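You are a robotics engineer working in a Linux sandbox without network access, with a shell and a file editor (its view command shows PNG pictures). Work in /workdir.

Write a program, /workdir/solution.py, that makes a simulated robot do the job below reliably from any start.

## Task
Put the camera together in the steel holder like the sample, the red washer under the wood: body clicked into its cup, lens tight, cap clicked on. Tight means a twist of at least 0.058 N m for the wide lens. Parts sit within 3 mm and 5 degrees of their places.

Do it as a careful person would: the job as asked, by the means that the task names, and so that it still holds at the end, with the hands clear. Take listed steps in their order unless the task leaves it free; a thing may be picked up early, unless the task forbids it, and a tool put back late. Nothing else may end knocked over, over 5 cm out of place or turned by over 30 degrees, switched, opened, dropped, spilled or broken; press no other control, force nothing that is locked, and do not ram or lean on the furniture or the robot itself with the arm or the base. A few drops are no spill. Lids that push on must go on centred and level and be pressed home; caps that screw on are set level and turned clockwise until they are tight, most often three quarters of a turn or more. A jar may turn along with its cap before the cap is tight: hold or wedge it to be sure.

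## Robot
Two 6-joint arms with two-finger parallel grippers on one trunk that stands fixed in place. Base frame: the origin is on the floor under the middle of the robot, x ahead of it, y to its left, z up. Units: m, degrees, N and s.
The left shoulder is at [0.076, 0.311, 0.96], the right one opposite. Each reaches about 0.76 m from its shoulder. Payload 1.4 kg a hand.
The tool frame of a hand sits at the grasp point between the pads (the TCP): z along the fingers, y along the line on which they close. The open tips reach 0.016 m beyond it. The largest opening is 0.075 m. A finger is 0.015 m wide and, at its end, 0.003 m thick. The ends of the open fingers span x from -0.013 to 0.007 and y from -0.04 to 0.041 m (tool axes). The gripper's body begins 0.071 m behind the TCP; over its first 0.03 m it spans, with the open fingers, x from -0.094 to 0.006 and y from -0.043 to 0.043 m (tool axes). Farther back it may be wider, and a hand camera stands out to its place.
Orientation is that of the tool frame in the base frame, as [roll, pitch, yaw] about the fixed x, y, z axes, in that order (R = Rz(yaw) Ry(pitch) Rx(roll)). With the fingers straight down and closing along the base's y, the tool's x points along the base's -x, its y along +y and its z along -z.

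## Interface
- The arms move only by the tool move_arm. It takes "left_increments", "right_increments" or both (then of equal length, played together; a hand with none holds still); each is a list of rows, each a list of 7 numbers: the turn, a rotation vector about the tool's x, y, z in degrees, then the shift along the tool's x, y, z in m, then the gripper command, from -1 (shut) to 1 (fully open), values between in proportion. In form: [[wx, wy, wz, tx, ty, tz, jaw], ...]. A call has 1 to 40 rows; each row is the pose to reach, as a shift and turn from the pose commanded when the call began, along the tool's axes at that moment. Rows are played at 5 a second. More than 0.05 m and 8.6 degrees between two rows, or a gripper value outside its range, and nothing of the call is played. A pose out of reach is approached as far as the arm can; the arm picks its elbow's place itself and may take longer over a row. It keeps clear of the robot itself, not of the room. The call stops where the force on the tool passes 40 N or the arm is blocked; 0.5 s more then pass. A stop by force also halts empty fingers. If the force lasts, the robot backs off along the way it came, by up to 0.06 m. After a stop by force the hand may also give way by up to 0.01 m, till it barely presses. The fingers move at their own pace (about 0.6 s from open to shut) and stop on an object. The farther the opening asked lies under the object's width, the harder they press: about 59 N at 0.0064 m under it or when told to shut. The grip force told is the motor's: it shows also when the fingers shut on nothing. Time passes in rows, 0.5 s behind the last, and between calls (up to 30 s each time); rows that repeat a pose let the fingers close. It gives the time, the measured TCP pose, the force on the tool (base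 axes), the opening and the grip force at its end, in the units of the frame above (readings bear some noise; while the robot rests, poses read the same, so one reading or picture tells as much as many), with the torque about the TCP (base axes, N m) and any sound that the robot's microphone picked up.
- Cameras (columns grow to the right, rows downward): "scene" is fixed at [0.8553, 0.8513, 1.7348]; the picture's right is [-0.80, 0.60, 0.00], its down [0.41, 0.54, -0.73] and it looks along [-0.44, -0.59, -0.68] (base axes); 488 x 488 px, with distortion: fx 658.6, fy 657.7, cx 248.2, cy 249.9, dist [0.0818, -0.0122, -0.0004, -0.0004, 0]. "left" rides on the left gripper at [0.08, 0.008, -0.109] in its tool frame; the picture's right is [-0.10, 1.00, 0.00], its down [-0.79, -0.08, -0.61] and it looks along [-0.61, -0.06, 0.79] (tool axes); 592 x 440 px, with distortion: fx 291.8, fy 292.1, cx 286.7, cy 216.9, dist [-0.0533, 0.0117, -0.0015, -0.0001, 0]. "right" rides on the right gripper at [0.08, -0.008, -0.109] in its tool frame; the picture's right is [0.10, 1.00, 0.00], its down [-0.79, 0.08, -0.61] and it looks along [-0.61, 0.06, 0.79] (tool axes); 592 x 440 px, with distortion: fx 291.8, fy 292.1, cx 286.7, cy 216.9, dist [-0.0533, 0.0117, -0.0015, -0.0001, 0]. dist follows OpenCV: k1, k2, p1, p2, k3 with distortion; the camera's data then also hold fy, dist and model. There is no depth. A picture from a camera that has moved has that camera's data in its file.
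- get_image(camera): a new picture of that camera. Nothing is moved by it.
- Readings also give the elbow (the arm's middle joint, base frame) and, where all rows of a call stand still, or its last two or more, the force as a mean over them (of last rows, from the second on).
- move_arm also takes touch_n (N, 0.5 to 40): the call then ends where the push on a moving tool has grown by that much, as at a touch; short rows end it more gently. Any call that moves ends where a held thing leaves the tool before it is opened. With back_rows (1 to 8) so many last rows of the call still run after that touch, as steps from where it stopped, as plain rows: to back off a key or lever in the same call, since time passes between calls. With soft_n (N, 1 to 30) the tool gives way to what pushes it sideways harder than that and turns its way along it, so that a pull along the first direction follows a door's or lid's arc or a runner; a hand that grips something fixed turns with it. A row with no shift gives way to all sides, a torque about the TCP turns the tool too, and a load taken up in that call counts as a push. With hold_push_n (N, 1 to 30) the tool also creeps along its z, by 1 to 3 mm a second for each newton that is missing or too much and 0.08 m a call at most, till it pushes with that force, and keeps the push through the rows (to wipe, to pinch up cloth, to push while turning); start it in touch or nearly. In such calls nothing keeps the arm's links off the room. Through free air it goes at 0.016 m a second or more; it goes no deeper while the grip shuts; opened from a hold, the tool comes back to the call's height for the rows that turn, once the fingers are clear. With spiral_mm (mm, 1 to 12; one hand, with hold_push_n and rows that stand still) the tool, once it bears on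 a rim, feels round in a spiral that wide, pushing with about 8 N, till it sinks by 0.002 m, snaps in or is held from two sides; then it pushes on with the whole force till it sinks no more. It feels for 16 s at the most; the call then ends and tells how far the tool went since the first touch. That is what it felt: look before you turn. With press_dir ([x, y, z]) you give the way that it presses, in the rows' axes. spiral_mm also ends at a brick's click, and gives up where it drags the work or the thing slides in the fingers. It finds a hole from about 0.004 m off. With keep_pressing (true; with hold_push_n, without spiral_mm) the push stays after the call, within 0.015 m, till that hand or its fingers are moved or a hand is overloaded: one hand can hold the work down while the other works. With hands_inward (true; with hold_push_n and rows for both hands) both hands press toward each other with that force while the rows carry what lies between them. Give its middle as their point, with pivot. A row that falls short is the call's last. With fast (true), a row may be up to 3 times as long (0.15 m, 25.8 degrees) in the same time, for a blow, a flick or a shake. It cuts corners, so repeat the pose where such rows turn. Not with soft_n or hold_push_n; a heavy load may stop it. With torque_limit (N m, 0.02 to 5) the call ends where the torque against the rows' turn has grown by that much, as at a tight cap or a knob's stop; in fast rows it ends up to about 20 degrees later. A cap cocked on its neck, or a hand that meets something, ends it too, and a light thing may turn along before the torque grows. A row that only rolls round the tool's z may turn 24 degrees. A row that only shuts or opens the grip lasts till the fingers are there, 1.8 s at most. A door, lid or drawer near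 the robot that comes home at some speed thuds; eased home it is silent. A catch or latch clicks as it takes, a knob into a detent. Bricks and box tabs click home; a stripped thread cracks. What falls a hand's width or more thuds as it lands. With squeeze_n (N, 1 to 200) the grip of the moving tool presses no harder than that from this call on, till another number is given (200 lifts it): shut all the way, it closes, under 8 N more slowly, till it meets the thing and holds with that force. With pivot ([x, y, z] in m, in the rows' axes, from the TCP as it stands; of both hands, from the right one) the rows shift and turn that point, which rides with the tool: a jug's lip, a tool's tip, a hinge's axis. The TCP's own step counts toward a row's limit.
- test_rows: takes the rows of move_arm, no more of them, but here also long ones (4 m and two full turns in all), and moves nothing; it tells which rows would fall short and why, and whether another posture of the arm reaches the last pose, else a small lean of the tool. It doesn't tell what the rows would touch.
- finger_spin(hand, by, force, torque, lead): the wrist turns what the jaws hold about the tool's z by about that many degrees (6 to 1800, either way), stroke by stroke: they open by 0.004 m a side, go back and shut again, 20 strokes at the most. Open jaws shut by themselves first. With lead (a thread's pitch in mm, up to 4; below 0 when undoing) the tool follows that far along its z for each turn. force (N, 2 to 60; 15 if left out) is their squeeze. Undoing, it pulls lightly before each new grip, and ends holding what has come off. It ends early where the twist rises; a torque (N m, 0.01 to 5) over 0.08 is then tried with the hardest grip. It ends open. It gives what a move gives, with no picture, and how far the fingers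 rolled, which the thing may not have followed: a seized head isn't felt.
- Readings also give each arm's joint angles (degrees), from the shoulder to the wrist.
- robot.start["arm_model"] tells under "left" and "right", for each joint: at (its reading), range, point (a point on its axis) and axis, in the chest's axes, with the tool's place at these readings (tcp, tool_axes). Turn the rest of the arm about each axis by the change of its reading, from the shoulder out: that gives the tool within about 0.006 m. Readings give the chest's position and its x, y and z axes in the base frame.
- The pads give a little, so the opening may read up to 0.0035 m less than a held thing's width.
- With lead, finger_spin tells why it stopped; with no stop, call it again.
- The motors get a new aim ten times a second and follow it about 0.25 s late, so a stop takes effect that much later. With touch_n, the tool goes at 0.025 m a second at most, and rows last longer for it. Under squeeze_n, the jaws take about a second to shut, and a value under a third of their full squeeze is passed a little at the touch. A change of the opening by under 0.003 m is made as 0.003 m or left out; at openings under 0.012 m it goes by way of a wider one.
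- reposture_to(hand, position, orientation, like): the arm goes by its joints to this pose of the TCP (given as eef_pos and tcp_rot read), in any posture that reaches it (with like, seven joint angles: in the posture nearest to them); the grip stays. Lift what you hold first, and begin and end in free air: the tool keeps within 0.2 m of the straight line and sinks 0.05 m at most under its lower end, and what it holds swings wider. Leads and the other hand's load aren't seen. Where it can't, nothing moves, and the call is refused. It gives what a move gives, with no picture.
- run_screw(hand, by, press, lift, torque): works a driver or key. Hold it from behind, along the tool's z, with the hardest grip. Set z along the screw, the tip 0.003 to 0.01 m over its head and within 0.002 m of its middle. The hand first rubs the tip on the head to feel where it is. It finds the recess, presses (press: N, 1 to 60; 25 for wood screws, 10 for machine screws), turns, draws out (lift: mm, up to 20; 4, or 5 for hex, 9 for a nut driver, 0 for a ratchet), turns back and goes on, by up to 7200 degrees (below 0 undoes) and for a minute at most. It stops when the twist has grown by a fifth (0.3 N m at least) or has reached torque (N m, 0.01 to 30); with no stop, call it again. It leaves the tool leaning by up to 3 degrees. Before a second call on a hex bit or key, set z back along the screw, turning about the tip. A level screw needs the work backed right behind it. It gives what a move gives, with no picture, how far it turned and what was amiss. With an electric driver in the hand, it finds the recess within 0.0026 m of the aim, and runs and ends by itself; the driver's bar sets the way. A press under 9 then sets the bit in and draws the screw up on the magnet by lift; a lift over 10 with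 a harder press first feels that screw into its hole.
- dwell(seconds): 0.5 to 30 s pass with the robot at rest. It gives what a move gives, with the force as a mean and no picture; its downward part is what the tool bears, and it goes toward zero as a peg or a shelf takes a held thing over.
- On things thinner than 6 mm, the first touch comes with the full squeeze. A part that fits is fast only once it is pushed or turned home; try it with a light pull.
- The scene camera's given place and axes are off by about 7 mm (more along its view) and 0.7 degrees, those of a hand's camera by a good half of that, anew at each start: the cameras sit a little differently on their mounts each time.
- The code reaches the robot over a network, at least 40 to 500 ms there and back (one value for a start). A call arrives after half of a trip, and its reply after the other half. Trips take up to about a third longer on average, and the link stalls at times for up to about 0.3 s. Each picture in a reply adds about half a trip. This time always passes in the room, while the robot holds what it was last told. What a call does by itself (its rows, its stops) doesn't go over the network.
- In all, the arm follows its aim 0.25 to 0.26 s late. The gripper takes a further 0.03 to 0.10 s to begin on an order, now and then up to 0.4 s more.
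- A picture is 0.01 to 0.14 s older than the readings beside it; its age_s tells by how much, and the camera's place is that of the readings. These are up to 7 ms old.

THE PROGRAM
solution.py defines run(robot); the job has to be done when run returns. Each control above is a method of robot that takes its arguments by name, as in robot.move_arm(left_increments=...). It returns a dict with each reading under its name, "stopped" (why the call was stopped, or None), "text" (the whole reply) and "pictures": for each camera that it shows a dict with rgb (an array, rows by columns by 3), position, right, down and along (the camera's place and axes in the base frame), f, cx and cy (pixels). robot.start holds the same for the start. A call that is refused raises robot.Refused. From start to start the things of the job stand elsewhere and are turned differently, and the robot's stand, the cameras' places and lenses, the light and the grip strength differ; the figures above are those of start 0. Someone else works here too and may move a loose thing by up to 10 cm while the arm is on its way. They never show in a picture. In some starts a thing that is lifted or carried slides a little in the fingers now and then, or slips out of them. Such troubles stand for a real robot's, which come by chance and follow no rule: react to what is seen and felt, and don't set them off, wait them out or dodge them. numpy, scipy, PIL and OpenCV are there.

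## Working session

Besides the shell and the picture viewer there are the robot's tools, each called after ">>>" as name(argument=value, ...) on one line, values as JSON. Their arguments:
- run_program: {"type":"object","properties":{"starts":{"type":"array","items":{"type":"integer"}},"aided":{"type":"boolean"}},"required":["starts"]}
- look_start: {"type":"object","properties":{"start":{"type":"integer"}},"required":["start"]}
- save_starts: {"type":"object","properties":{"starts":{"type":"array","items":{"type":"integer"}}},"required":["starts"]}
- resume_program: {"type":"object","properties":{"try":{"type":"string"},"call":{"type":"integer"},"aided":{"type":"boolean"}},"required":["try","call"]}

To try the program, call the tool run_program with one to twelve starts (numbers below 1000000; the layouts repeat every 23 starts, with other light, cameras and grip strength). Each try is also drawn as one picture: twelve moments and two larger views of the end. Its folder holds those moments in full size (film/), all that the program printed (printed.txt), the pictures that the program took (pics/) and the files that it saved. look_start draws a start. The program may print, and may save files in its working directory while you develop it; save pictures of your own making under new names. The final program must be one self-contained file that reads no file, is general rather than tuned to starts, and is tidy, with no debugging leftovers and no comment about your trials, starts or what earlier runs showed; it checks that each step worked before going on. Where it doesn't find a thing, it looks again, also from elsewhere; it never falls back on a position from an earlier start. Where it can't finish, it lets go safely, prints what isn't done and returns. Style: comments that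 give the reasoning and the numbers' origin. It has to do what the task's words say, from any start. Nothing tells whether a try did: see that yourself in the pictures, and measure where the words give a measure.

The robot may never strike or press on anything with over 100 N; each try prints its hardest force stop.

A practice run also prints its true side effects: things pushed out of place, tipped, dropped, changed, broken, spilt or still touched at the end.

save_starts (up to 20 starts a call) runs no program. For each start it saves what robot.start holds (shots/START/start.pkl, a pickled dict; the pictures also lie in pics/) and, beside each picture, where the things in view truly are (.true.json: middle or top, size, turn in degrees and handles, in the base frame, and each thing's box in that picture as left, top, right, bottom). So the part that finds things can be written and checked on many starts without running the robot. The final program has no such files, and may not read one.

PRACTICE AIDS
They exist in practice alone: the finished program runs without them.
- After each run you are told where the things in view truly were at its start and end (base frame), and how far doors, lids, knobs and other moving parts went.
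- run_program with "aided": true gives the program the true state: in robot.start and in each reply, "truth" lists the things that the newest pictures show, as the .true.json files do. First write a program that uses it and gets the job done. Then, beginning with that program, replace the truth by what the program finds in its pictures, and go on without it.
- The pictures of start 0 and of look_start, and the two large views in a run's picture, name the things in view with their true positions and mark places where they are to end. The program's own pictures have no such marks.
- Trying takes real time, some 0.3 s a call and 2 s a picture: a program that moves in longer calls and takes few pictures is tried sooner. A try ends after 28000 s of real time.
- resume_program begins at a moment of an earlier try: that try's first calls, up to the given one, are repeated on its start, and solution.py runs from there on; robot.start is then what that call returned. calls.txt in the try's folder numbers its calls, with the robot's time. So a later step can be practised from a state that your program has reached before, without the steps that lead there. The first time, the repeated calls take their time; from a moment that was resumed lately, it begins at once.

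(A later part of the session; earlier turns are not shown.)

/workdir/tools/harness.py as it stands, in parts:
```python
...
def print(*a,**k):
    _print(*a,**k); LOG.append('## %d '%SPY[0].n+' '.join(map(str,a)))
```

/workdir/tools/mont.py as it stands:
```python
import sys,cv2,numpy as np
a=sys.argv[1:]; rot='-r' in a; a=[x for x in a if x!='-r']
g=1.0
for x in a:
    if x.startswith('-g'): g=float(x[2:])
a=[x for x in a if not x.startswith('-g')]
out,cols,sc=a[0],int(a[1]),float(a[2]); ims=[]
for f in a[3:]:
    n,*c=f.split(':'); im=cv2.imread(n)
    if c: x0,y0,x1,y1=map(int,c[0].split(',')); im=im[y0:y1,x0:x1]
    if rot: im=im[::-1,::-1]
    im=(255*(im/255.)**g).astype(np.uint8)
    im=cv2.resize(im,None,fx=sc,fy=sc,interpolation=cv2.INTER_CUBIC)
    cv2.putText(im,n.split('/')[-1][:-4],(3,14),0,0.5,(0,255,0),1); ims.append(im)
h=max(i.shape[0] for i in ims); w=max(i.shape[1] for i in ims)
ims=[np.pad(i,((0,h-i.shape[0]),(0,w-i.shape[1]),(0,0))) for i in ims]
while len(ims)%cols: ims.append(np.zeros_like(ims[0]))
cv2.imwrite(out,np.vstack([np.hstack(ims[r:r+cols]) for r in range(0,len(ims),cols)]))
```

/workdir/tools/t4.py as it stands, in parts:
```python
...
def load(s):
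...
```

```bash
cd /workdir; cut -c1-190 $(ls -d runs/* | tail -1)/trace.txt | head -120
```

```text
15 plan cup right final c0.7 w31 take(h96 l25) put(h-0 l25)
19 take cup [w1.55 s0.72 i1.00] T: xyz [-68. -89.   0.] tilt 0.0 yaw 178 E: xyz [-67.4 -88.8  -0. ] tilt 0.8 yaw 0
21 take cup [w1.53 s0.68 i1.00] T: xyz [-68. -89.   0.] tilt 0.0 yaw 178 E: xyz [-67.9 -88.8   0.3] tilt 0.7 yaw 1
23 take cup [w1.53 s0.67 i1.00] T: xyz [-68. -89.   0.] tilt 0.0 yaw 178 E: xyz [-67.9 -88.5   0.4] tilt 1.0 yaw 1
27 held cup [w1.53 s0.59 i0.90] [w1.53 s0.59 i0.90] T: xyz [-67.  -89.3  23. ] tilt 1.0 yaw 177 E: xyz [-66.8 -88.8  24.1] tilt 1.3 yaw 99
30 held cup [w1.45 s0.58 i0.89] [w1.46 s0.58 i0.90] T: xyz [-1.3  1.1 60. ] tilt 1.0 yaw 76 E: xyz [-0.3  1.8 61.2] tilt 0.8 yaw -0
32 held cup [w1.53 s0.60 i0.90] [w1.54 s0.61 i0.91] T: xyz [ 1.4 -1.8 53. ] tilt 2.0 yaw 76 E: xyz [ 1.6 -1.9 54.4] tilt 0.1 yaw -0
39 held cup [w1.52 s0.60 i0.91] [w1.53 s0.60 i0.91] T: xyz [-1.9  0.2 57. ] tilt 3.0 yaw 76 E: xyz [-0.5  0.7 57.7] tilt 1.5 yaw -0
46 held cup [w1.53 s0.59 i0.91] [w1.53 s0.58 i0.91] T: xyz [-1.9 -0.8 55. ] tilt 3.0 yaw 76 E: xyz [-1.2 -0.3 54.9] tilt 1.4 yaw -1
54 held cup [w1.54 s0.59 i0.84] [w1.54 s0.59 i0.84] T: xyz [-1.6 -0.8 45. ] tilt 2.0 yaw 76 E: xyz [-0.1 -0.9 45.1] tilt 0.3 yaw -1
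54 gate cup 53 45.0 T: xyz [-1.6 -0.8 45. ] tilt 2.0 yaw 76 E: xyz [-0.1 -0.9 45. ] tilt 0.3 yaw -1
56 held cup [w1.49 s0.53 i0.48] [w1.51 s0.57 i0.48] T: xyz [-0.3 -0.9 21. ] tilt 1.0 yaw 75 E: xyz [ 0.5 -0.6 21.4] tilt 0.1 yaw -1
56 gate cup 24.3 21.7 T: xyz [-0.3 -0.9 21. ] tilt 1.0 yaw 75 E: xyz [ 0.3 -0.6 21.7] tilt 0.2 yaw -1
58 held cup [w1.51 s0.55 i0.54] [w1.51 s0.56 i0.54] T: xyz [-1.6 -0.8 24. ] tilt 2.0 yaw 75 E: xyz [-0.2 -1.  24.6] tilt 0.1 yaw -1
65 held cup [w1.53 s0.57 i0.57] [w1.54 s0.58 i0.57] T: xyz [-0.3 -0.9 26. ] tilt 1.0 yaw 75 E: xyz [-0.2 -0.4 26.9] tilt 0.7 yaw -2
72 held cup [w1.53 s0.58 i0.55] [w1.54 s0.58 i0.55] T: xyz [-1.3 -0.9 25. ] tilt 1.0 yaw 75 E: xyz [-0.7 -0.7 25.8] tilt 0.6 yaw -2
75 held cup [w1.59 s0.66 i0.43] [w1.59 s0.66 i0.43] T: xyz [-0.3  0.1 18. ] tilt 1.0 yaw 73 E: xyz [ 0.5 -0.1 22.2] tilt 0.2 yaw -2
75 gate cup 24.3 20.0 T: xyz [-0.3  0.1 18. ] tilt 1.0 yaw 73 E: xyz [-1.7 -0.1 20. ] tilt 0.3 yaw -2
79 inspect cup [w1.61] [-0.1 -0.1  0.8  0.2 -0.8  0. ] T: xyz [ 0.  0. 12.] tilt 0.0 yaw 74
79 plan body left final c1.4 w22 take(h-149 l24) put(h-10 l75)
83 take body [w1.44 s0.65 i1.00] T: xyz [-192.8   16.2   18.8] tilt 97.0 yaw 97 E: xyz [-192.4   17.5   18.6] tilt 97.3 yaw 97
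85 take body [w1.39 s0.66 i1.00] T: xyz [-192.8   16.2   18.8] tilt 97.0 yaw 97 E: xyz [-191.8   17.3   18.1] tilt 97.2 yaw 97
87 take body [w1.14 s0.57 i1.00] T: xyz [-192.8   16.2   18.8] tilt 97.0 yaw 97 E: xyz [-191.8   17.5   17.7] tilt 96.8 yaw 97
90 held body [w1.62 s0.66 i0.92] [w1.62 s0.66 i0.92] T: xyz [-192.8   16.2   40.8] tilt 97.0 yaw 97 E: xyz [-191.8   17.3   40.1] tilt 96.8 yaw 97
93 held body [w1.57 s0.68 i0.93] [w1.56 s0.68 i0.93] T: xyz [-1.  -6.  56.6] tilt 0.0 yaw 88 E: xyz [ 1.  -6.6 57.1] tilt 0.2 yaw 88
95 held body [w1.60 s0.68 i0.93] [w1.60 s0.68 i0.93] T: xyz [-3.7 -1.  53.6] tilt 1.0 yaw 90 E: xyz [-1.2 -0.9 54.3] tilt 0.5 yaw 90
98 held body [w1.61 s0.69 i0.93] [w1.61 s0.69 i0.92] T: xyz [-2.   0.  55.6] tilt 0.0 yaw 90 E: xyz [-0.1 -0.5 56.3] tilt 0.5 yaw 90
100 held body [w1.55 s0.64 i0.84] [w1.54 s0.64 i0.84] T: xyz [ 0.   1.  47.6] tilt 0.0 yaw 90 E: xyz [ 1.1  0.7 47.8] tilt 0.1 yaw 90
100 gate body 53 47.8 T: xyz [ 0.   1.  47.6] tilt 0.0 yaw 90 E: xyz [ 1.   0.7 47.8] tilt 0.1 yaw 90
102 held body [w1.54 s0.62 i0.75] [w1.54 s0.63 i0.75] T: xyz [-1.   0.  40.6] tilt 0.0 yaw 90 E: xyz [-0.2 -0.4 41.3] tilt 0.2 yaw 90
102 gate body 47.5 41.3 T: xyz [-1.   0.  40.6] tilt 0.0 yaw 90 E: xyz [-0.1 -0.4 41.3] tilt 0.2 yaw 90
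105 press 18
   !106 heard: snap
106 press 21
109 inspect body [w1.68] [-0.   0.  -1.7 -0.2  0.4 -0. ] T: xyz [ 0.   0.  25.6] tilt 0.0 yaw 90
109 plan washer right final c1.3 w38 take(h75 l49) put(h75 l50)
114 take washer [w1.63 s0.74 i0.88] T: xyz [-115.  205.    7.] tilt 0.0 yaw -90 E: xyz [-113.9  204.7    7.2] tilt 0.5 yaw -0
116 take washer [w1.59 s0.72 i0.84] T: xyz [-115.  205.    7.] tilt 0.0 yaw -90 E: xyz [-113.5  205.3    6.8] tilt 0.4 yaw -0
118 take washer [w1.51 s0.71 i0.85] T: xyz [-115.  205.    7.] tilt 0.0 yaw -90 E: xyz [-113.9  206.3    6.7] tilt 0.3 yaw -0
122 held washer [w1.46 s0.56 i0.82] [w1.46 s0.56 i0.82] T: xyz [-116.  204.   28.] tilt 1.0 yaw -90 E: xyz [-114.1  205.1   27.7] tilt 0.1 yaw 75
## 122 washer: the washer has slid in the fingers
124 plan washer right final c1.0 w36 take(h75 l50) put(h0 l51)
126 held washer [w1.48 s0.57 i0.83] [w1.49 s0.58 i0.81] T: xyz [  6.   1. 110.] tilt 1.0 yaw -165 E: xyz [  1.3   1.2 111.6] tilt 0.4 yaw -0
128 held washer [w1.47 s0.58 i0.85] [w1.00 s0.60 i0.78] T: xyz [  1.   0. 105.] tilt 0.0 yaw -165 E: xyz [ -1.    0.2 105.9] tilt 0.1 yaw -0
130 held washer [w1.49 s0.59 i0.85] [w1.49 s0.59 i0.86] T: xyz [ -2.  -0. 106.] tilt 1.0 yaw -165 E: xyz [ -1.7  -0.1 106.1] tilt 0.6 yaw -0
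133 held washer [w1.48 s0.58 i0.85] [w1.48 s0.58 i0.86] T: xyz [ -4.  -1. 107.] tilt 1.0 yaw -164 E: xyz [ -2.2  -1.  107.4] tilt 0.8 yaw 1
136 held washer [w1.38 s0.51 i0.66] [w1.38 s0.51 i0.67] T: xyz [-4. -0. 98.] tilt 1.0 yaw -164 E: xyz [-1.6  0.  98.2] tilt 0.2 yaw 0
136 gate washer 104 98.1 T: xyz [-4. -0. 98.] tilt 1.0 yaw -164 E: xyz [-1.5 -0.  98.1] tilt 0.7 yaw 0
138 held washer [w1.39 s0.51 i0.66] [w1.40 s0.52 i0.66] T: xyz [-2. -0. 88.] tilt 1.0 yaw -165 E: xyz [ 0.2  0.  87.7] tilt 0.7 yaw 0
138 gate washer 87.5 87.7 T: xyz [-2. -0. 88.] tilt 1.0 yaw -165 E: xyz [ 0.5  0.  87.7] tilt 0.6 yaw 0
140 held washer [w1.39 s0.51 i0.67] [w1.40 s0.52 i0.67] T: xyz [-3. -1. 89.] tilt 0.0 yaw -165 E: xyz [-0.4 -0.6 88.3] tilt 0.4 yaw 0
143 held washer [w1.37 s0.50 i0.67] [w1.37 s0.50 i0.67] T: xyz [-5. -2. 89.] tilt 0.0 yaw -164 E: xyz [-2.8 -1.  89. ] tilt 0.3 yaw 0
146 held washer [w1.36 s0.51 i0.67] [w1.37 s0.52 i0.67] T: xyz [-5. -2. 91.] tilt 0.0 yaw -164 E: xyz [-2.5 -1.  90.5] tilt 0.4 yaw 1
149 held washer [w1.40 s0.52 i0.67] [w1.40 s0.52 i0.66] T: xyz [-3. -0. 88.] tilt 1.0 yaw -165 E: xyz [ 0.   0.3 87.4] tilt 0.8 yaw -0
149 gate washer 87.5 87.4 T: xyz [-3. -0. 88.] tilt 1.0 yaw -165 E: xyz [-0.2  0.3 87.4] tilt 0.8 yaw -0
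151 held washer [w1.41 s0.52 i0.67] [w1.40 s0.52 i0.67] T: xyz [-3. -0. 90.] tilt 1.0 yaw -165 E: xyz [-0.5 -0.  89.4] tilt 0.7 yaw 0
155 held washer [w1.38 s0.51 i0.67] [w1.38 s0.51 i0.67] T: xyz [-5. -1. 90.] tilt 0.0 yaw -165 E: xyz [-2.9 -0.6 89.8] tilt 0.2 yaw -0
157 held washer [w1.40 s0.53 i0.67] [w1.41 s0.53 i0.67] T: xyz [-3. -1. 88.] tilt 1.0 yaw -165 E: xyz [-0.2 -0.1 87.6] tilt 0.7 yaw -0
157 gate washer 87.5 87.6 T: xyz [-3. -1. 88.] tilt 1.0 yaw -165 E: xyz [-0.  -0.1 87.6] tilt 0.8 yaw -0
159 held washer [w1.40 s0.51 i0.67] [w1.39 s0.51 i0.67] T: xyz [-4. -1. 89.] tilt 1.0 yaw -165 E: xyz [-0.9 -0.9 88.6] tilt 0.5 yaw -0
161 held washer [w1.38 s0.51 i0.67] [w1.38 s0.51 i0.67] T: xyz [-5. -2. 90.] tilt 0.0 yaw -165 E: xyz [-2.4 -1.1 89.7] tilt 0.2 yaw -0
164 held washer [w1.39 s0.52 i0.67] [w1.39 s0.52 i0.67] T: xyz [-5. -1. 90.] tilt 0.0 yaw -165 E: xyz [-2.4 -0.7 89.4] tilt 0.2 yaw 0
166 held washer [w1.40 s0.52 i0.67] [w1.40 s0.52 i0.67] T: xyz [-3. -0. 88.] tilt 1.0 yaw -165 E: xyz [-0.3  0.2 87.6] tilt 1.1 yaw 0
166 gate washer 87.5 87.6 T: xyz [-3. -0. 88.] tilt 1.0 yaw -165 E: xyz [-0.3  0.2 87.6] tilt 1.1 yaw 0
168 held washer [w1.40 s0.52 i0.67] [w1.41 s0.52 i0.67] T: xyz [-4. -1. 89.] tilt 1.0 yaw -165 E: xyz [-1.1 -0.4 88.7] tilt 0.9 yaw 0
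175 held washer [w1.40 s0.54 i0.67] [w1.39 s0.54 i0.67] T: xyz [-6. -0. 92.] tilt 1.0 yaw -165 E: xyz [-3.2  0.6 91.5] tilt 1.0 yaw 0
182 held washer [w1.36 s0.52 i0.67] [w1.34 s0.50 i0.67] T: xyz [-6. -1. 91.] tilt 1.0 yaw -165 E: xyz [-3.7 -0.3 90.9] tilt 0.7 yaw 0
188 held washer [w1.42 s0.53 i0.67] [w1.41 s0.52 i0.67] T: xyz [-3. -0. 88.] tilt 1.0 yaw -165 E: xyz [-0.4  0.  87.5] tilt 0.8 yaw -0
188 gate washer 87.5 87.5 T: xyz [-3. -0. 88.] tilt 1.0 yaw -165 E: xyz [-0.7  0.  87.5] tilt 0.9 yaw -0
190 held washer [w1.38 s0.51 i0.67] [w1.39 s0.51 i0.67] T: xyz [-5. -1. 88.] tilt 1.0 yaw -165 E: xyz [-1.8 -0.8 87.9] tilt 0.6 yaw -0
195 held washer [w1.39 s0.52 i0.67] [w1.38 s0.52 i0.67] T: xyz [-6. -0. 90.] tilt 1.0 yaw -165 E: xyz [-3.4  0.4 89.5] tilt 0.8 yaw -0
197 held washer [w1.40 s0.52 i0.67] [w1.40 s0.52 i0.67] T: xyz [-3. -0. 88.] tilt 1.0 yaw -165 E: xyz [-0.5  0.6 87.6] tilt 1.0 yaw -0
197 gate washer 87.5 87.6 T: xyz [-3. -0. 88.] tilt 1.0 yaw -165 E: xyz [-0.6  0.6 87.6] tilt 1.0 yaw -0
199 held washer [w1.39 s0.51 i0.67] [w1.39 s0.51 i0.67] T: xyz [-5. -1. 89.] tilt 1.0 yaw -165 E: xyz [-1.7 -0.5 88.7] tilt 0.6 yaw -0
203 held washer [w1.37 s0.51 i0.67] [w1.37 s0.51 i0.67] T: xyz [-6. -1. 90.] tilt 0.0 yaw -165 E: xyz [-3.2 -0.9 89.6] tilt 0.1 yaw -0
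205 held washer [w1.39 s0.52 i0.67] [w1.39 s0.52 i0.67] T: xyz [-3.  1. 88.] tilt 1.0 yaw -165 E: xyz [-0.1  0.8 87.5] tilt 0.4 yaw -0
205 gate washer 87.5 87.5 T: xyz [-3.  1. 88.] tilt 1.0 yaw -165 E: xyz [-0.   0.8 87.5] tilt 0.5 yaw -0
207 held washer [w1.39 s0.52 i0.67] [w1.39 s0.52 i0.67] T: xyz [-5. -1. 88.] tilt 0.0 yaw -165 E: xyz [-1.6 -0.4 87.9] tilt 0.2 yaw -0
214 held washer [w1.40 s0.54 i0.67] [w1.40 s0.54 i0.67] T: xyz [-6.  1. 89.] tilt 1.0 yaw -165 E: xyz [-2.3  1.1 89. ] tilt 0.8 yaw -1
216 held washer [w1.42 s0.53 i0.67] [w1.42 s0.53 i0.67] T: xyz [-3.  1. 88.] tilt 1.0 yaw -165 E: xyz [-0.2  1.1 87.6] tilt 0.9 yaw -1
216 gate washer 87.5 87.6 T: xyz [-3.  1. 88.] tilt 1.0 yaw -165 E: xyz [-0.3  1.1 87.6] tilt 0.9 yaw -1
218 held washer [w1.40 s0.53 i0.67] [w1.40 s0.53 i0.67] T: xyz [-5. -1. 89.] tilt 0.0 yaw -165 E: xyz [-2.  -0.3 88.6] tilt 0.4 yaw -1
225 held washer [w1.35 s0.51 i0.67] [w1.35 s0.51 i0.67] T: xyz [-6. -2. 92.] tilt 0.0 yaw -165 E: xyz [-3.6 -1.5 91.3] tilt 0.4 yaw -0
232 held washer [w1.36 s0.51 i0.67] [w1.36 s0.51 i0.67] T: xyz [-6. -3. 92.] tilt 1.0 yaw -165 E: xyz [-3.6 -2.3 91.4] tilt 1.4 yaw -0
240 held washer [w1.41 s0.53 i0.67] [w1.43 s0.56 i0.67] T: xyz [-3.  1. 88.] tilt 1.0 yaw -165 E: xyz [ 0.6  0.8 87.5] tilt 1.2 yaw -0
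240 gate washer 87.5 87.5 T: xyz [-3.  1. 88.] tilt 1.0 yaw -165 E: xyz [ 0.5  0.8 87.5] tilt 1.2 yaw -0
242 held washer [w1.41 s0.53 i0.67] [w1.41 s0.53 i0.67] T: xyz [-6. -1. 89.] tilt 1.0 yaw -165 E: xyz [-2.3 -0.6 88.3] tilt 0.8 yaw -0
244 held washer [w1.40 s0.52 i0.67] [w1.40 s0.52 i0.67] T: xyz [-5. -1. 89.] tilt 0.0 yaw -166 E: xyz [-3.1 -0.4 88.9] tilt 0.2 yaw -1
246 held washer [w1.38 s0.51 i0.67] [w1.38 s0.51 i0.67] T: xyz [-5. -1. 90.] tilt 1.0 yaw -166 E: xyz [-3.3 -0.5 89.3] tilt 0.7 yaw -2
## 249 washer: the washer won't go in
251 plan washer right final c0.8 w36 take(h-1 l49) put(h1 l50)
253 held washer [w1.48 s0.56 i0.86] [w1.47 s0.55 i0.86] T: xyz [ -5.  -1. 109.] tilt 1.0 yaw -164 E: xyz [ -2.6  -0.5 108.4] tilt 1.1 yaw 1
255 held washer [w1.47 s0.54 i0.86] [w1.47 s0.54 i0.87] T: xyz [ -8.  -3. 110.] tilt 1.0 yaw -164 E: xyz [ -6.1  -2.2 109.2] tilt 0.1 yaw 0
262 held washer [w1.45 s0.56 i0.87] [w1.44 s0.55 i0.87] T: xyz [ -9.  -3. 108.] tilt 1.0 yaw -164 E: xyz [ -6.7  -2.  107.7] tilt 0.7 yaw 0
268 held washer [w1.48 s0.57 i0.87] [w1.01 s0.60 i0.81] T: xyz [ -8.  -1. 108.] tilt 1.0 yaw -164 E: xyz [ -4.5  -0.  107.3] tilt 0.3 yaw 1
276 held washer [w1.48 s0.60 i0.86] [w1.48 s0.60 i0.88] T: xyz [ -5.   1. 104.] tilt 0.0 yaw -165 E: xyz [ -1.8   1.6 103.7] tilt 0.7 yaw 0
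276 gate washer 104 103.6 T: xyz [ -5.   1. 104.] tilt 0.0 yaw -165 E: xyz [ -1.3   1.7 103.6] tilt 0.7 yaw 0
278 held washer [w1.48 s0.59 i0.87] [w1.48 s0.59 i0.88] T: xyz [ -7.   0. 106.] tilt 0.0 yaw -165 E: xyz [ -3.    0.2 105.3] tilt 0.2 yaw 0
285 held washer [w1.42 s0.56 i0.87] [w1.44 s0.57 i0.88] T: xyz [-10.   -2.1 106. ] tilt 2.0 yaw -164 E: xyz [ -6.1  -1.6 105.1] tilt 1.1 yaw 1
292 held washer [w1.47 s0.58 i0.87] [w1.46 s0.57 i0.88] T: xyz [ -9.  -3. 107.] tilt 1.0 yaw -164 E: xyz [ -4.7  -1.8 106.6] tilt 0.9 yaw 1
295 held washer [w1.50 s0.61 i0.88] [w1.49 s0.61 i0.89] T: xyz [ -4.   2. 104.] tilt 1.0 yaw -165 E: xyz [  0.2   2.2 103.6] tilt 1.1 yaw -0
295 gate washer 104 103.5 T: xyz [ -4.   2. 104.] tilt 1.0 yaw -165 E: xyz [  0.5   2.2 103.5] tilt 1.1 yaw -0
297 held washer [w1.49 s0.61 i0.88] [w1.49 s0.61 i0.89] T: xyz [ -6.   0. 106.] tilt 0.0 yaw -165 E: xyz [ -0.6   1.1 105.5] tilt 0.7 yaw -0
304 held washer [w1.43 s0.58 i0.88] [w1.42 s0.57 i0.89] T: xyz [-10.   -3.1 107. ] tilt 2.0 yaw -164 E: xyz [ -5.3  -2.  106. ] tilt 1.0 yaw 1
311 held washer [w1.45 s0.56 i0.88] [w1.43 s0.56 i0.89] T: xyz [-10.  -1. 107.] tilt 1.0 yaw -164 E: xyz [ -4.7  -0.4 106.5] tilt 0.8 yaw 1
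313 held washer [w1.48 s0.60 i0.88] [w1.47 s0.60 i0.89] T: xyz [ -5.   3. 104.] tilt 1.0 yaw -164 E: xyz [  0.2   3.8 103.5] tilt 1.3 yaw 1
313 gate washer 104 103.5 T: xyz [ -5.   3. 104.] tilt 1.0 yaw -164 E: xyz [  0.4   3.8 103.5] tilt 1.3 yaw 1
315 held washer [w1.48 s0.58 i0.88] [w0.99 s0.60 i0.83] T: xyz [ -6.   2. 107.] tilt 1.0 yaw -164 E: xyz [ -0.2   3.2 106.3] tilt 1.2 yaw 1
322 held washer [w1.45 s0.57 i0.88] [w1.45 s0.56 i0.87] T: xyz [-10.  -2. 107.] tilt 1.0 yaw -163 E: xyz [ -3.8  -0.7 106. ] tilt 0.5 yaw 2
324 held washer [w1.44 s0.57 i0.88] [w1.44 s0.57 i0.87] T: xyz [ -7.   1. 104.] tilt 0.0 yaw -163 E: xyz [ -1.4   1.7 103.5] tilt 0.8 yaw 2
324 gate washer 104 103.5 T: xyz [ -7.   1. 104.] tilt 0.0 yaw -163 E: xyz [ -1.4   1.7 103.5] tilt 0.8 yaw 2
326 held washer [w1.43 s0.56 i0.87] [w1.43 s0.55 i0.87] T: xyz [ -9.  -0. 106.] tilt 1.0 yaw -163 E: xyz [ -2.9   0.5 104.8] tilt 0.4 yaw 2
332 held washer [w1.42 s0.55 i0.88] [w0.99 s0.60 i0.83] T: xyz [-11.  -2. 107.] tilt 1.0 yaw -163 E: xyz [ -5.7  -0.7 106.1] tilt 0.1 yaw 2
334 held washer [w1.44 s0.55 i0.87] [w1.47 s0.58 i0.86] T: xyz [ -8.   0. 104.] tilt 0.0 yaw -163 E: xyz [ -2.5   0.9 103.5] tilt 0.6 yaw 2
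334 gate washer 104 103.5 T: xyz [ -8.   0. 104.] tilt 0.0 yaw -163 E: xyz [ -2.6   0.9 103.5] tilt 0.6 yaw 2
336 held washer [w1.43 s0.55 i0.87] [w1.43 s0.55 i0.86] T: xyz [ -9.  -1. 106.] tilt 0.0 yaw -163 E: xyz [ -3.9  -0.2 105.4] tilt 0.5 yaw 2
343 held washer [w1.45 s0.54 i0.87] [w1.43 s0.54 i0.88] T: xyz [ -9.  -0. 108.] tilt 1.0 yaw -163 E: xyz [ -4.6   1.  107.2] tilt 0.6 yaw 2
345 held washer [w1.45 s0.55 i0.87] [w1.45 s0.55 i0.86] T: xyz [-10.  -1. 107.] tilt 1.0 yaw -163 E: xyz [ -5.    0.3 106.5] tilt 0.1 yaw 2
350 held washer [w1.44 s0.56 i0.87] [w1.43 s0.57 i0.89] T: xyz [ -7.   1. 104.] tilt 0.0 yaw -162 E: xyz [ -1.7   1.9 103.7] tilt 1.0 yaw 3
350 gate washer 104 103.7 T: xyz [ -7.   1. 104.] tilt 0.0 yaw -162 E: xyz [ -1.4   2.  103.7] tilt 1.0 yaw 3
```

```bash
cd /workdir; tail -32 runs/025_start13/trace.txt | head -14| cut -c1-170; ls runs/025_start13/pics/*right.png | tail -3; python3 tools/mont.py /tmp/m.png 3 1 -r -g0.7 runs/025_start13/pics/$(ls runs/025_start13/pics | grep right.png | sed -n 20p) $(ls runs/025_start13/pics/*right.png | tail -2); python3 - <<'E'
import pickle
L=pickle.load(open('/workdir/runs/025_start13/log.pkl','rb'))
for i in range(1392,1402):
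    n,k,o,c=L[i]
    if n=='move_arm': print(i+1,len(k['right_increments']),[round(x,3) for x in k['right_increments'][-1]],o['right_eef_pos'],o['right_tcp_rot'],o['right_joint angles'],o.get('right_mean force'))
E
```

```text
1385 gate washer 104 94.2 T: xyz [-5.   0.8 95. ] tilt 6.0 yaw 173 E: xyz [-3.9  1.4 94.2] tilt 3.4 yaw -20
1387 held washer [w1.51 s0.61 i0.67] [w1.52 s0.61 i0.69] T: xyz [-3.   0.9 87. ] tilt 3.0 yaw 173 E: xyz [-1.3  0.7 86.4] tilt 0.8 yaw -20
1387 gate washer 87.5 86.5 T: xyz [-3.   0.9 87. ] tilt 3.0 yaw 173 E: xyz [-1.3  0.7 86.5] tilt 1.4 yaw -19
1389 held washer [w1.45 s0.56 i0.73] [w1.45 s0.56 i0.73] T: xyz [-4.  -0.1 91. ] tilt 3.0 yaw 173 E: xyz [-1.8  0.6 91.2] tilt 1.3 yaw -20
1396 held washer [w1.40 s0.56 i0.72] [w1.40 s0.56 i0.72] T: xyz [-5.1  0.5 89.1] tilt 15.0 yaw 172 E: xyz [-3.3  1.5 88.5] tilt 0.8 yaw -20
   !1398 stopped in row 14 (right hand): the force on the tool passed its limit at 40 N (the readings are from after the stop); the commanded pose is now the measured on
## 1398    !1398 stopped in row 14 (right hand): the force on the tool passed its limit at 40 N (the reading
## 1398 washer: stopped in row 14 (right hand): the force on the tool passed its limit at 40 N (the readings are from after the stop); the commanded pose is now the measu
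   !1400 stopped in row 11 (right hand): the force on the tool passed its limit at 40 N (the readings are from after the stop); the commanded pose is now the measured on
## 1400    !1400 stopped in row 11 (right hand): the force on the tool passed its limit at 40 N (the reading
## 1400 washer: stopped in row 11 (right hand): the force on the tool passed its limit at 40 N (the readings are from after the stop); the commanded pose is now the measu
   !1402 stopped in row 9 (right hand): the force on the tool passed its limit at 40 N (the readings are from after the stop); the commanded pose is now the measured one
## 1402    !1402 stopped in row 9 (right hand): the force on the tool passed its limit at 40 N (the readings
## 1402 washer: stopped in row 9 (right hand): the force on the tool passed its limit at 40 N (the readings are from after the stop); the commanded pose is now the measur
runs/025_start13/pics/987_right.png
runs/025_start13/pics/991_right.png
runs/025_start13/pics/998_right.png
1393 9 [0.052, 0.035, -0.392, -0.0, 0.0, -0.0, -1.0] [0.505, 0.0304, 0.8737] [173.3, 22.8, 154.2] [37.9, 63.0, 0.0, 33.1, 67.3, 107.1, 59.9] None
1394 10 [0.079, 0.006, 0.867, -0.001, -0.0, -0.001, -1.0] [0.5039, 0.0298, 0.876] [173.2, 22.7, 153.3] [37.9, 62.5, 0.0, 33.5, 67.5, 107.1, 60.7] None
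1395 8 [0.097, 0.018, 0.241, -0.0, -0.0, -0.0, -1.0] [0.5043, 0.0299, 0.8758] [173.1, 22.7, 153.0] [37.9, 62.6, 0.0, 33.3, 67.6, 107.2, 61.0] None
1397 27 [-2.781, 7.33, 1.995, -0.002, -0.001, -0.001, -1.0] [0.509, 0.0285, 0.8801] [169.4, 16.1, 151.8] [35.0, 64.4, 0.0, 28.8, 69.9, 99.3, 60.4] None
1398 27 [-3.343, 7.145, 2.088, -0.003, -0.0, -0.006, -1.0] [0.5146, 0.0263, 0.8724] [167.7, 12.6, 150.9] [33.3, 66.4, 0.0, 27.0, 69.9, 95.2, 60.3] None
1399 2 [0.0, 0.0, 0.0, 0.0, 0.0, 0.0, -1.0] [0.5163, 0.0276, 0.8755] [167.2, 12.8, 150.8] [33.3, 66.3, 0.0, 26.5, 69.9, 95.1, 60.3] [4.03, 2.23, 0.04]
1400 20 [-0.65, -0.224, -0.049, -0.004, 0.004, -0.029, -1.0] [0.5168, 0.0287, 0.8912] [165.4, 13.1, 150.1] [33.2, 63.6, 0.0, 28.6, 68.8, 94.7, 60.6] None
1401 2 [0.0, 0.0, 0.0, 0.0, 0.0, 0.0, -1.0] [0.5156, 0.0286, 0.8921] [165.7, 13.0, 150.2] [33.3, 64.0, 0.0, 27.6, 69.8, 94.7, 60.7] [8.57, 5.19, 0.22]
1402 13 [0.146, 0.15, -0.176, -0.0, 0.002, -0.012, -1.0] [0.5139, 0.0296, 0.8963] [165.3, 12.7, 150.2] [33.3, 63.1, 0.0, 28.4, 69.5, 94.3, 60.7] None
```

View /tmp/m.png

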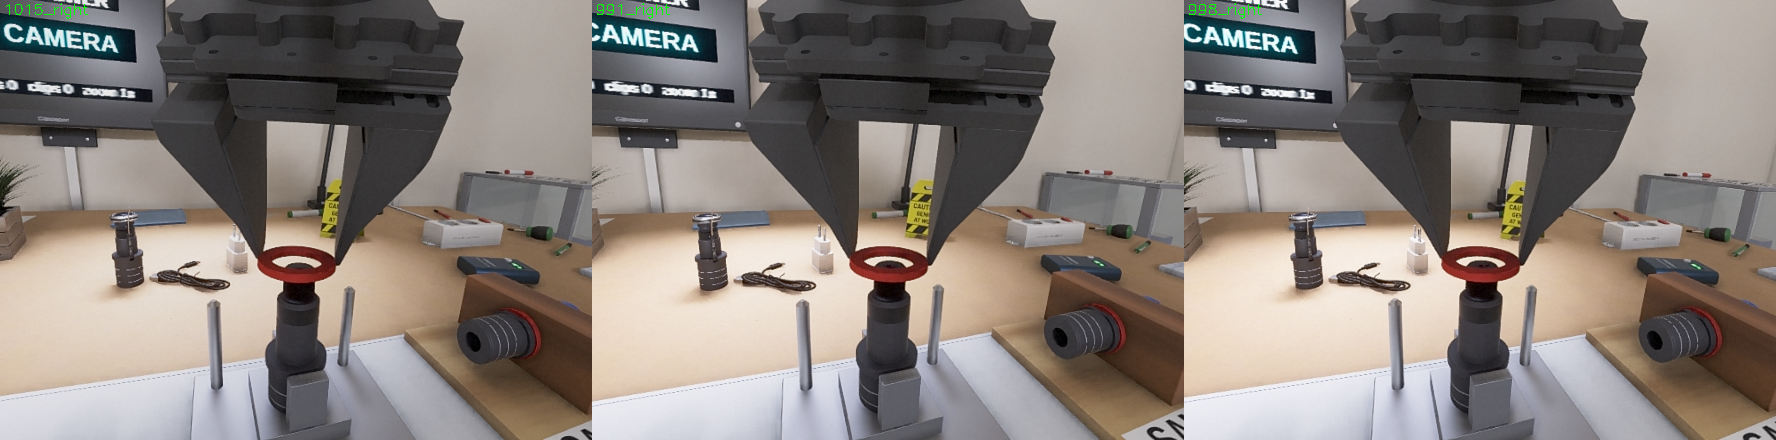

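```bash
cd /workdir; ls; wc -l src/*.py tools/*.py
```

```text
__pycache__
pics
runs
shots
solution.py
src
start0
tools
view
   391 src/a_geom.py
    72 src/b_kit.py
   197 src/c_arm.py
   201 src/d_world.py
   235 src/e_find.py
   250 src/f_plan.py
   113 src/g_hand.py
   393 src/h_job.py
    11 src/z_main.py
   369 tools/a_geom_old.py
    12 tools/an1.py
    15 tools/an2.py
    27 tools/an3.py
    29 tools/an4.py
    37 tools/an5.py
    30 tools/ba0.py
     5 tools/core.py
    12 tools/ctl.py
    16 tools/dev.py
    43 tools/fing.py
    13 tools/fing2.py
    17 tools/fit1.py
    67 tools/fit2.py
    13 tools/full.py
    72 tools/geo.py
    62 tools/harness.py
    39 tools/kin.py
    18 tools/mont.py
    16 tools/reach.py
    18 tools/reach2.py
    14 tools/surv.py
     7 tools/t1.py
    14 tools/t2.py
    26 tools/t3.py
    31 tools/t4.py
    24 tools/t5.py
   104 tools/xlib.py
  3013 total
```

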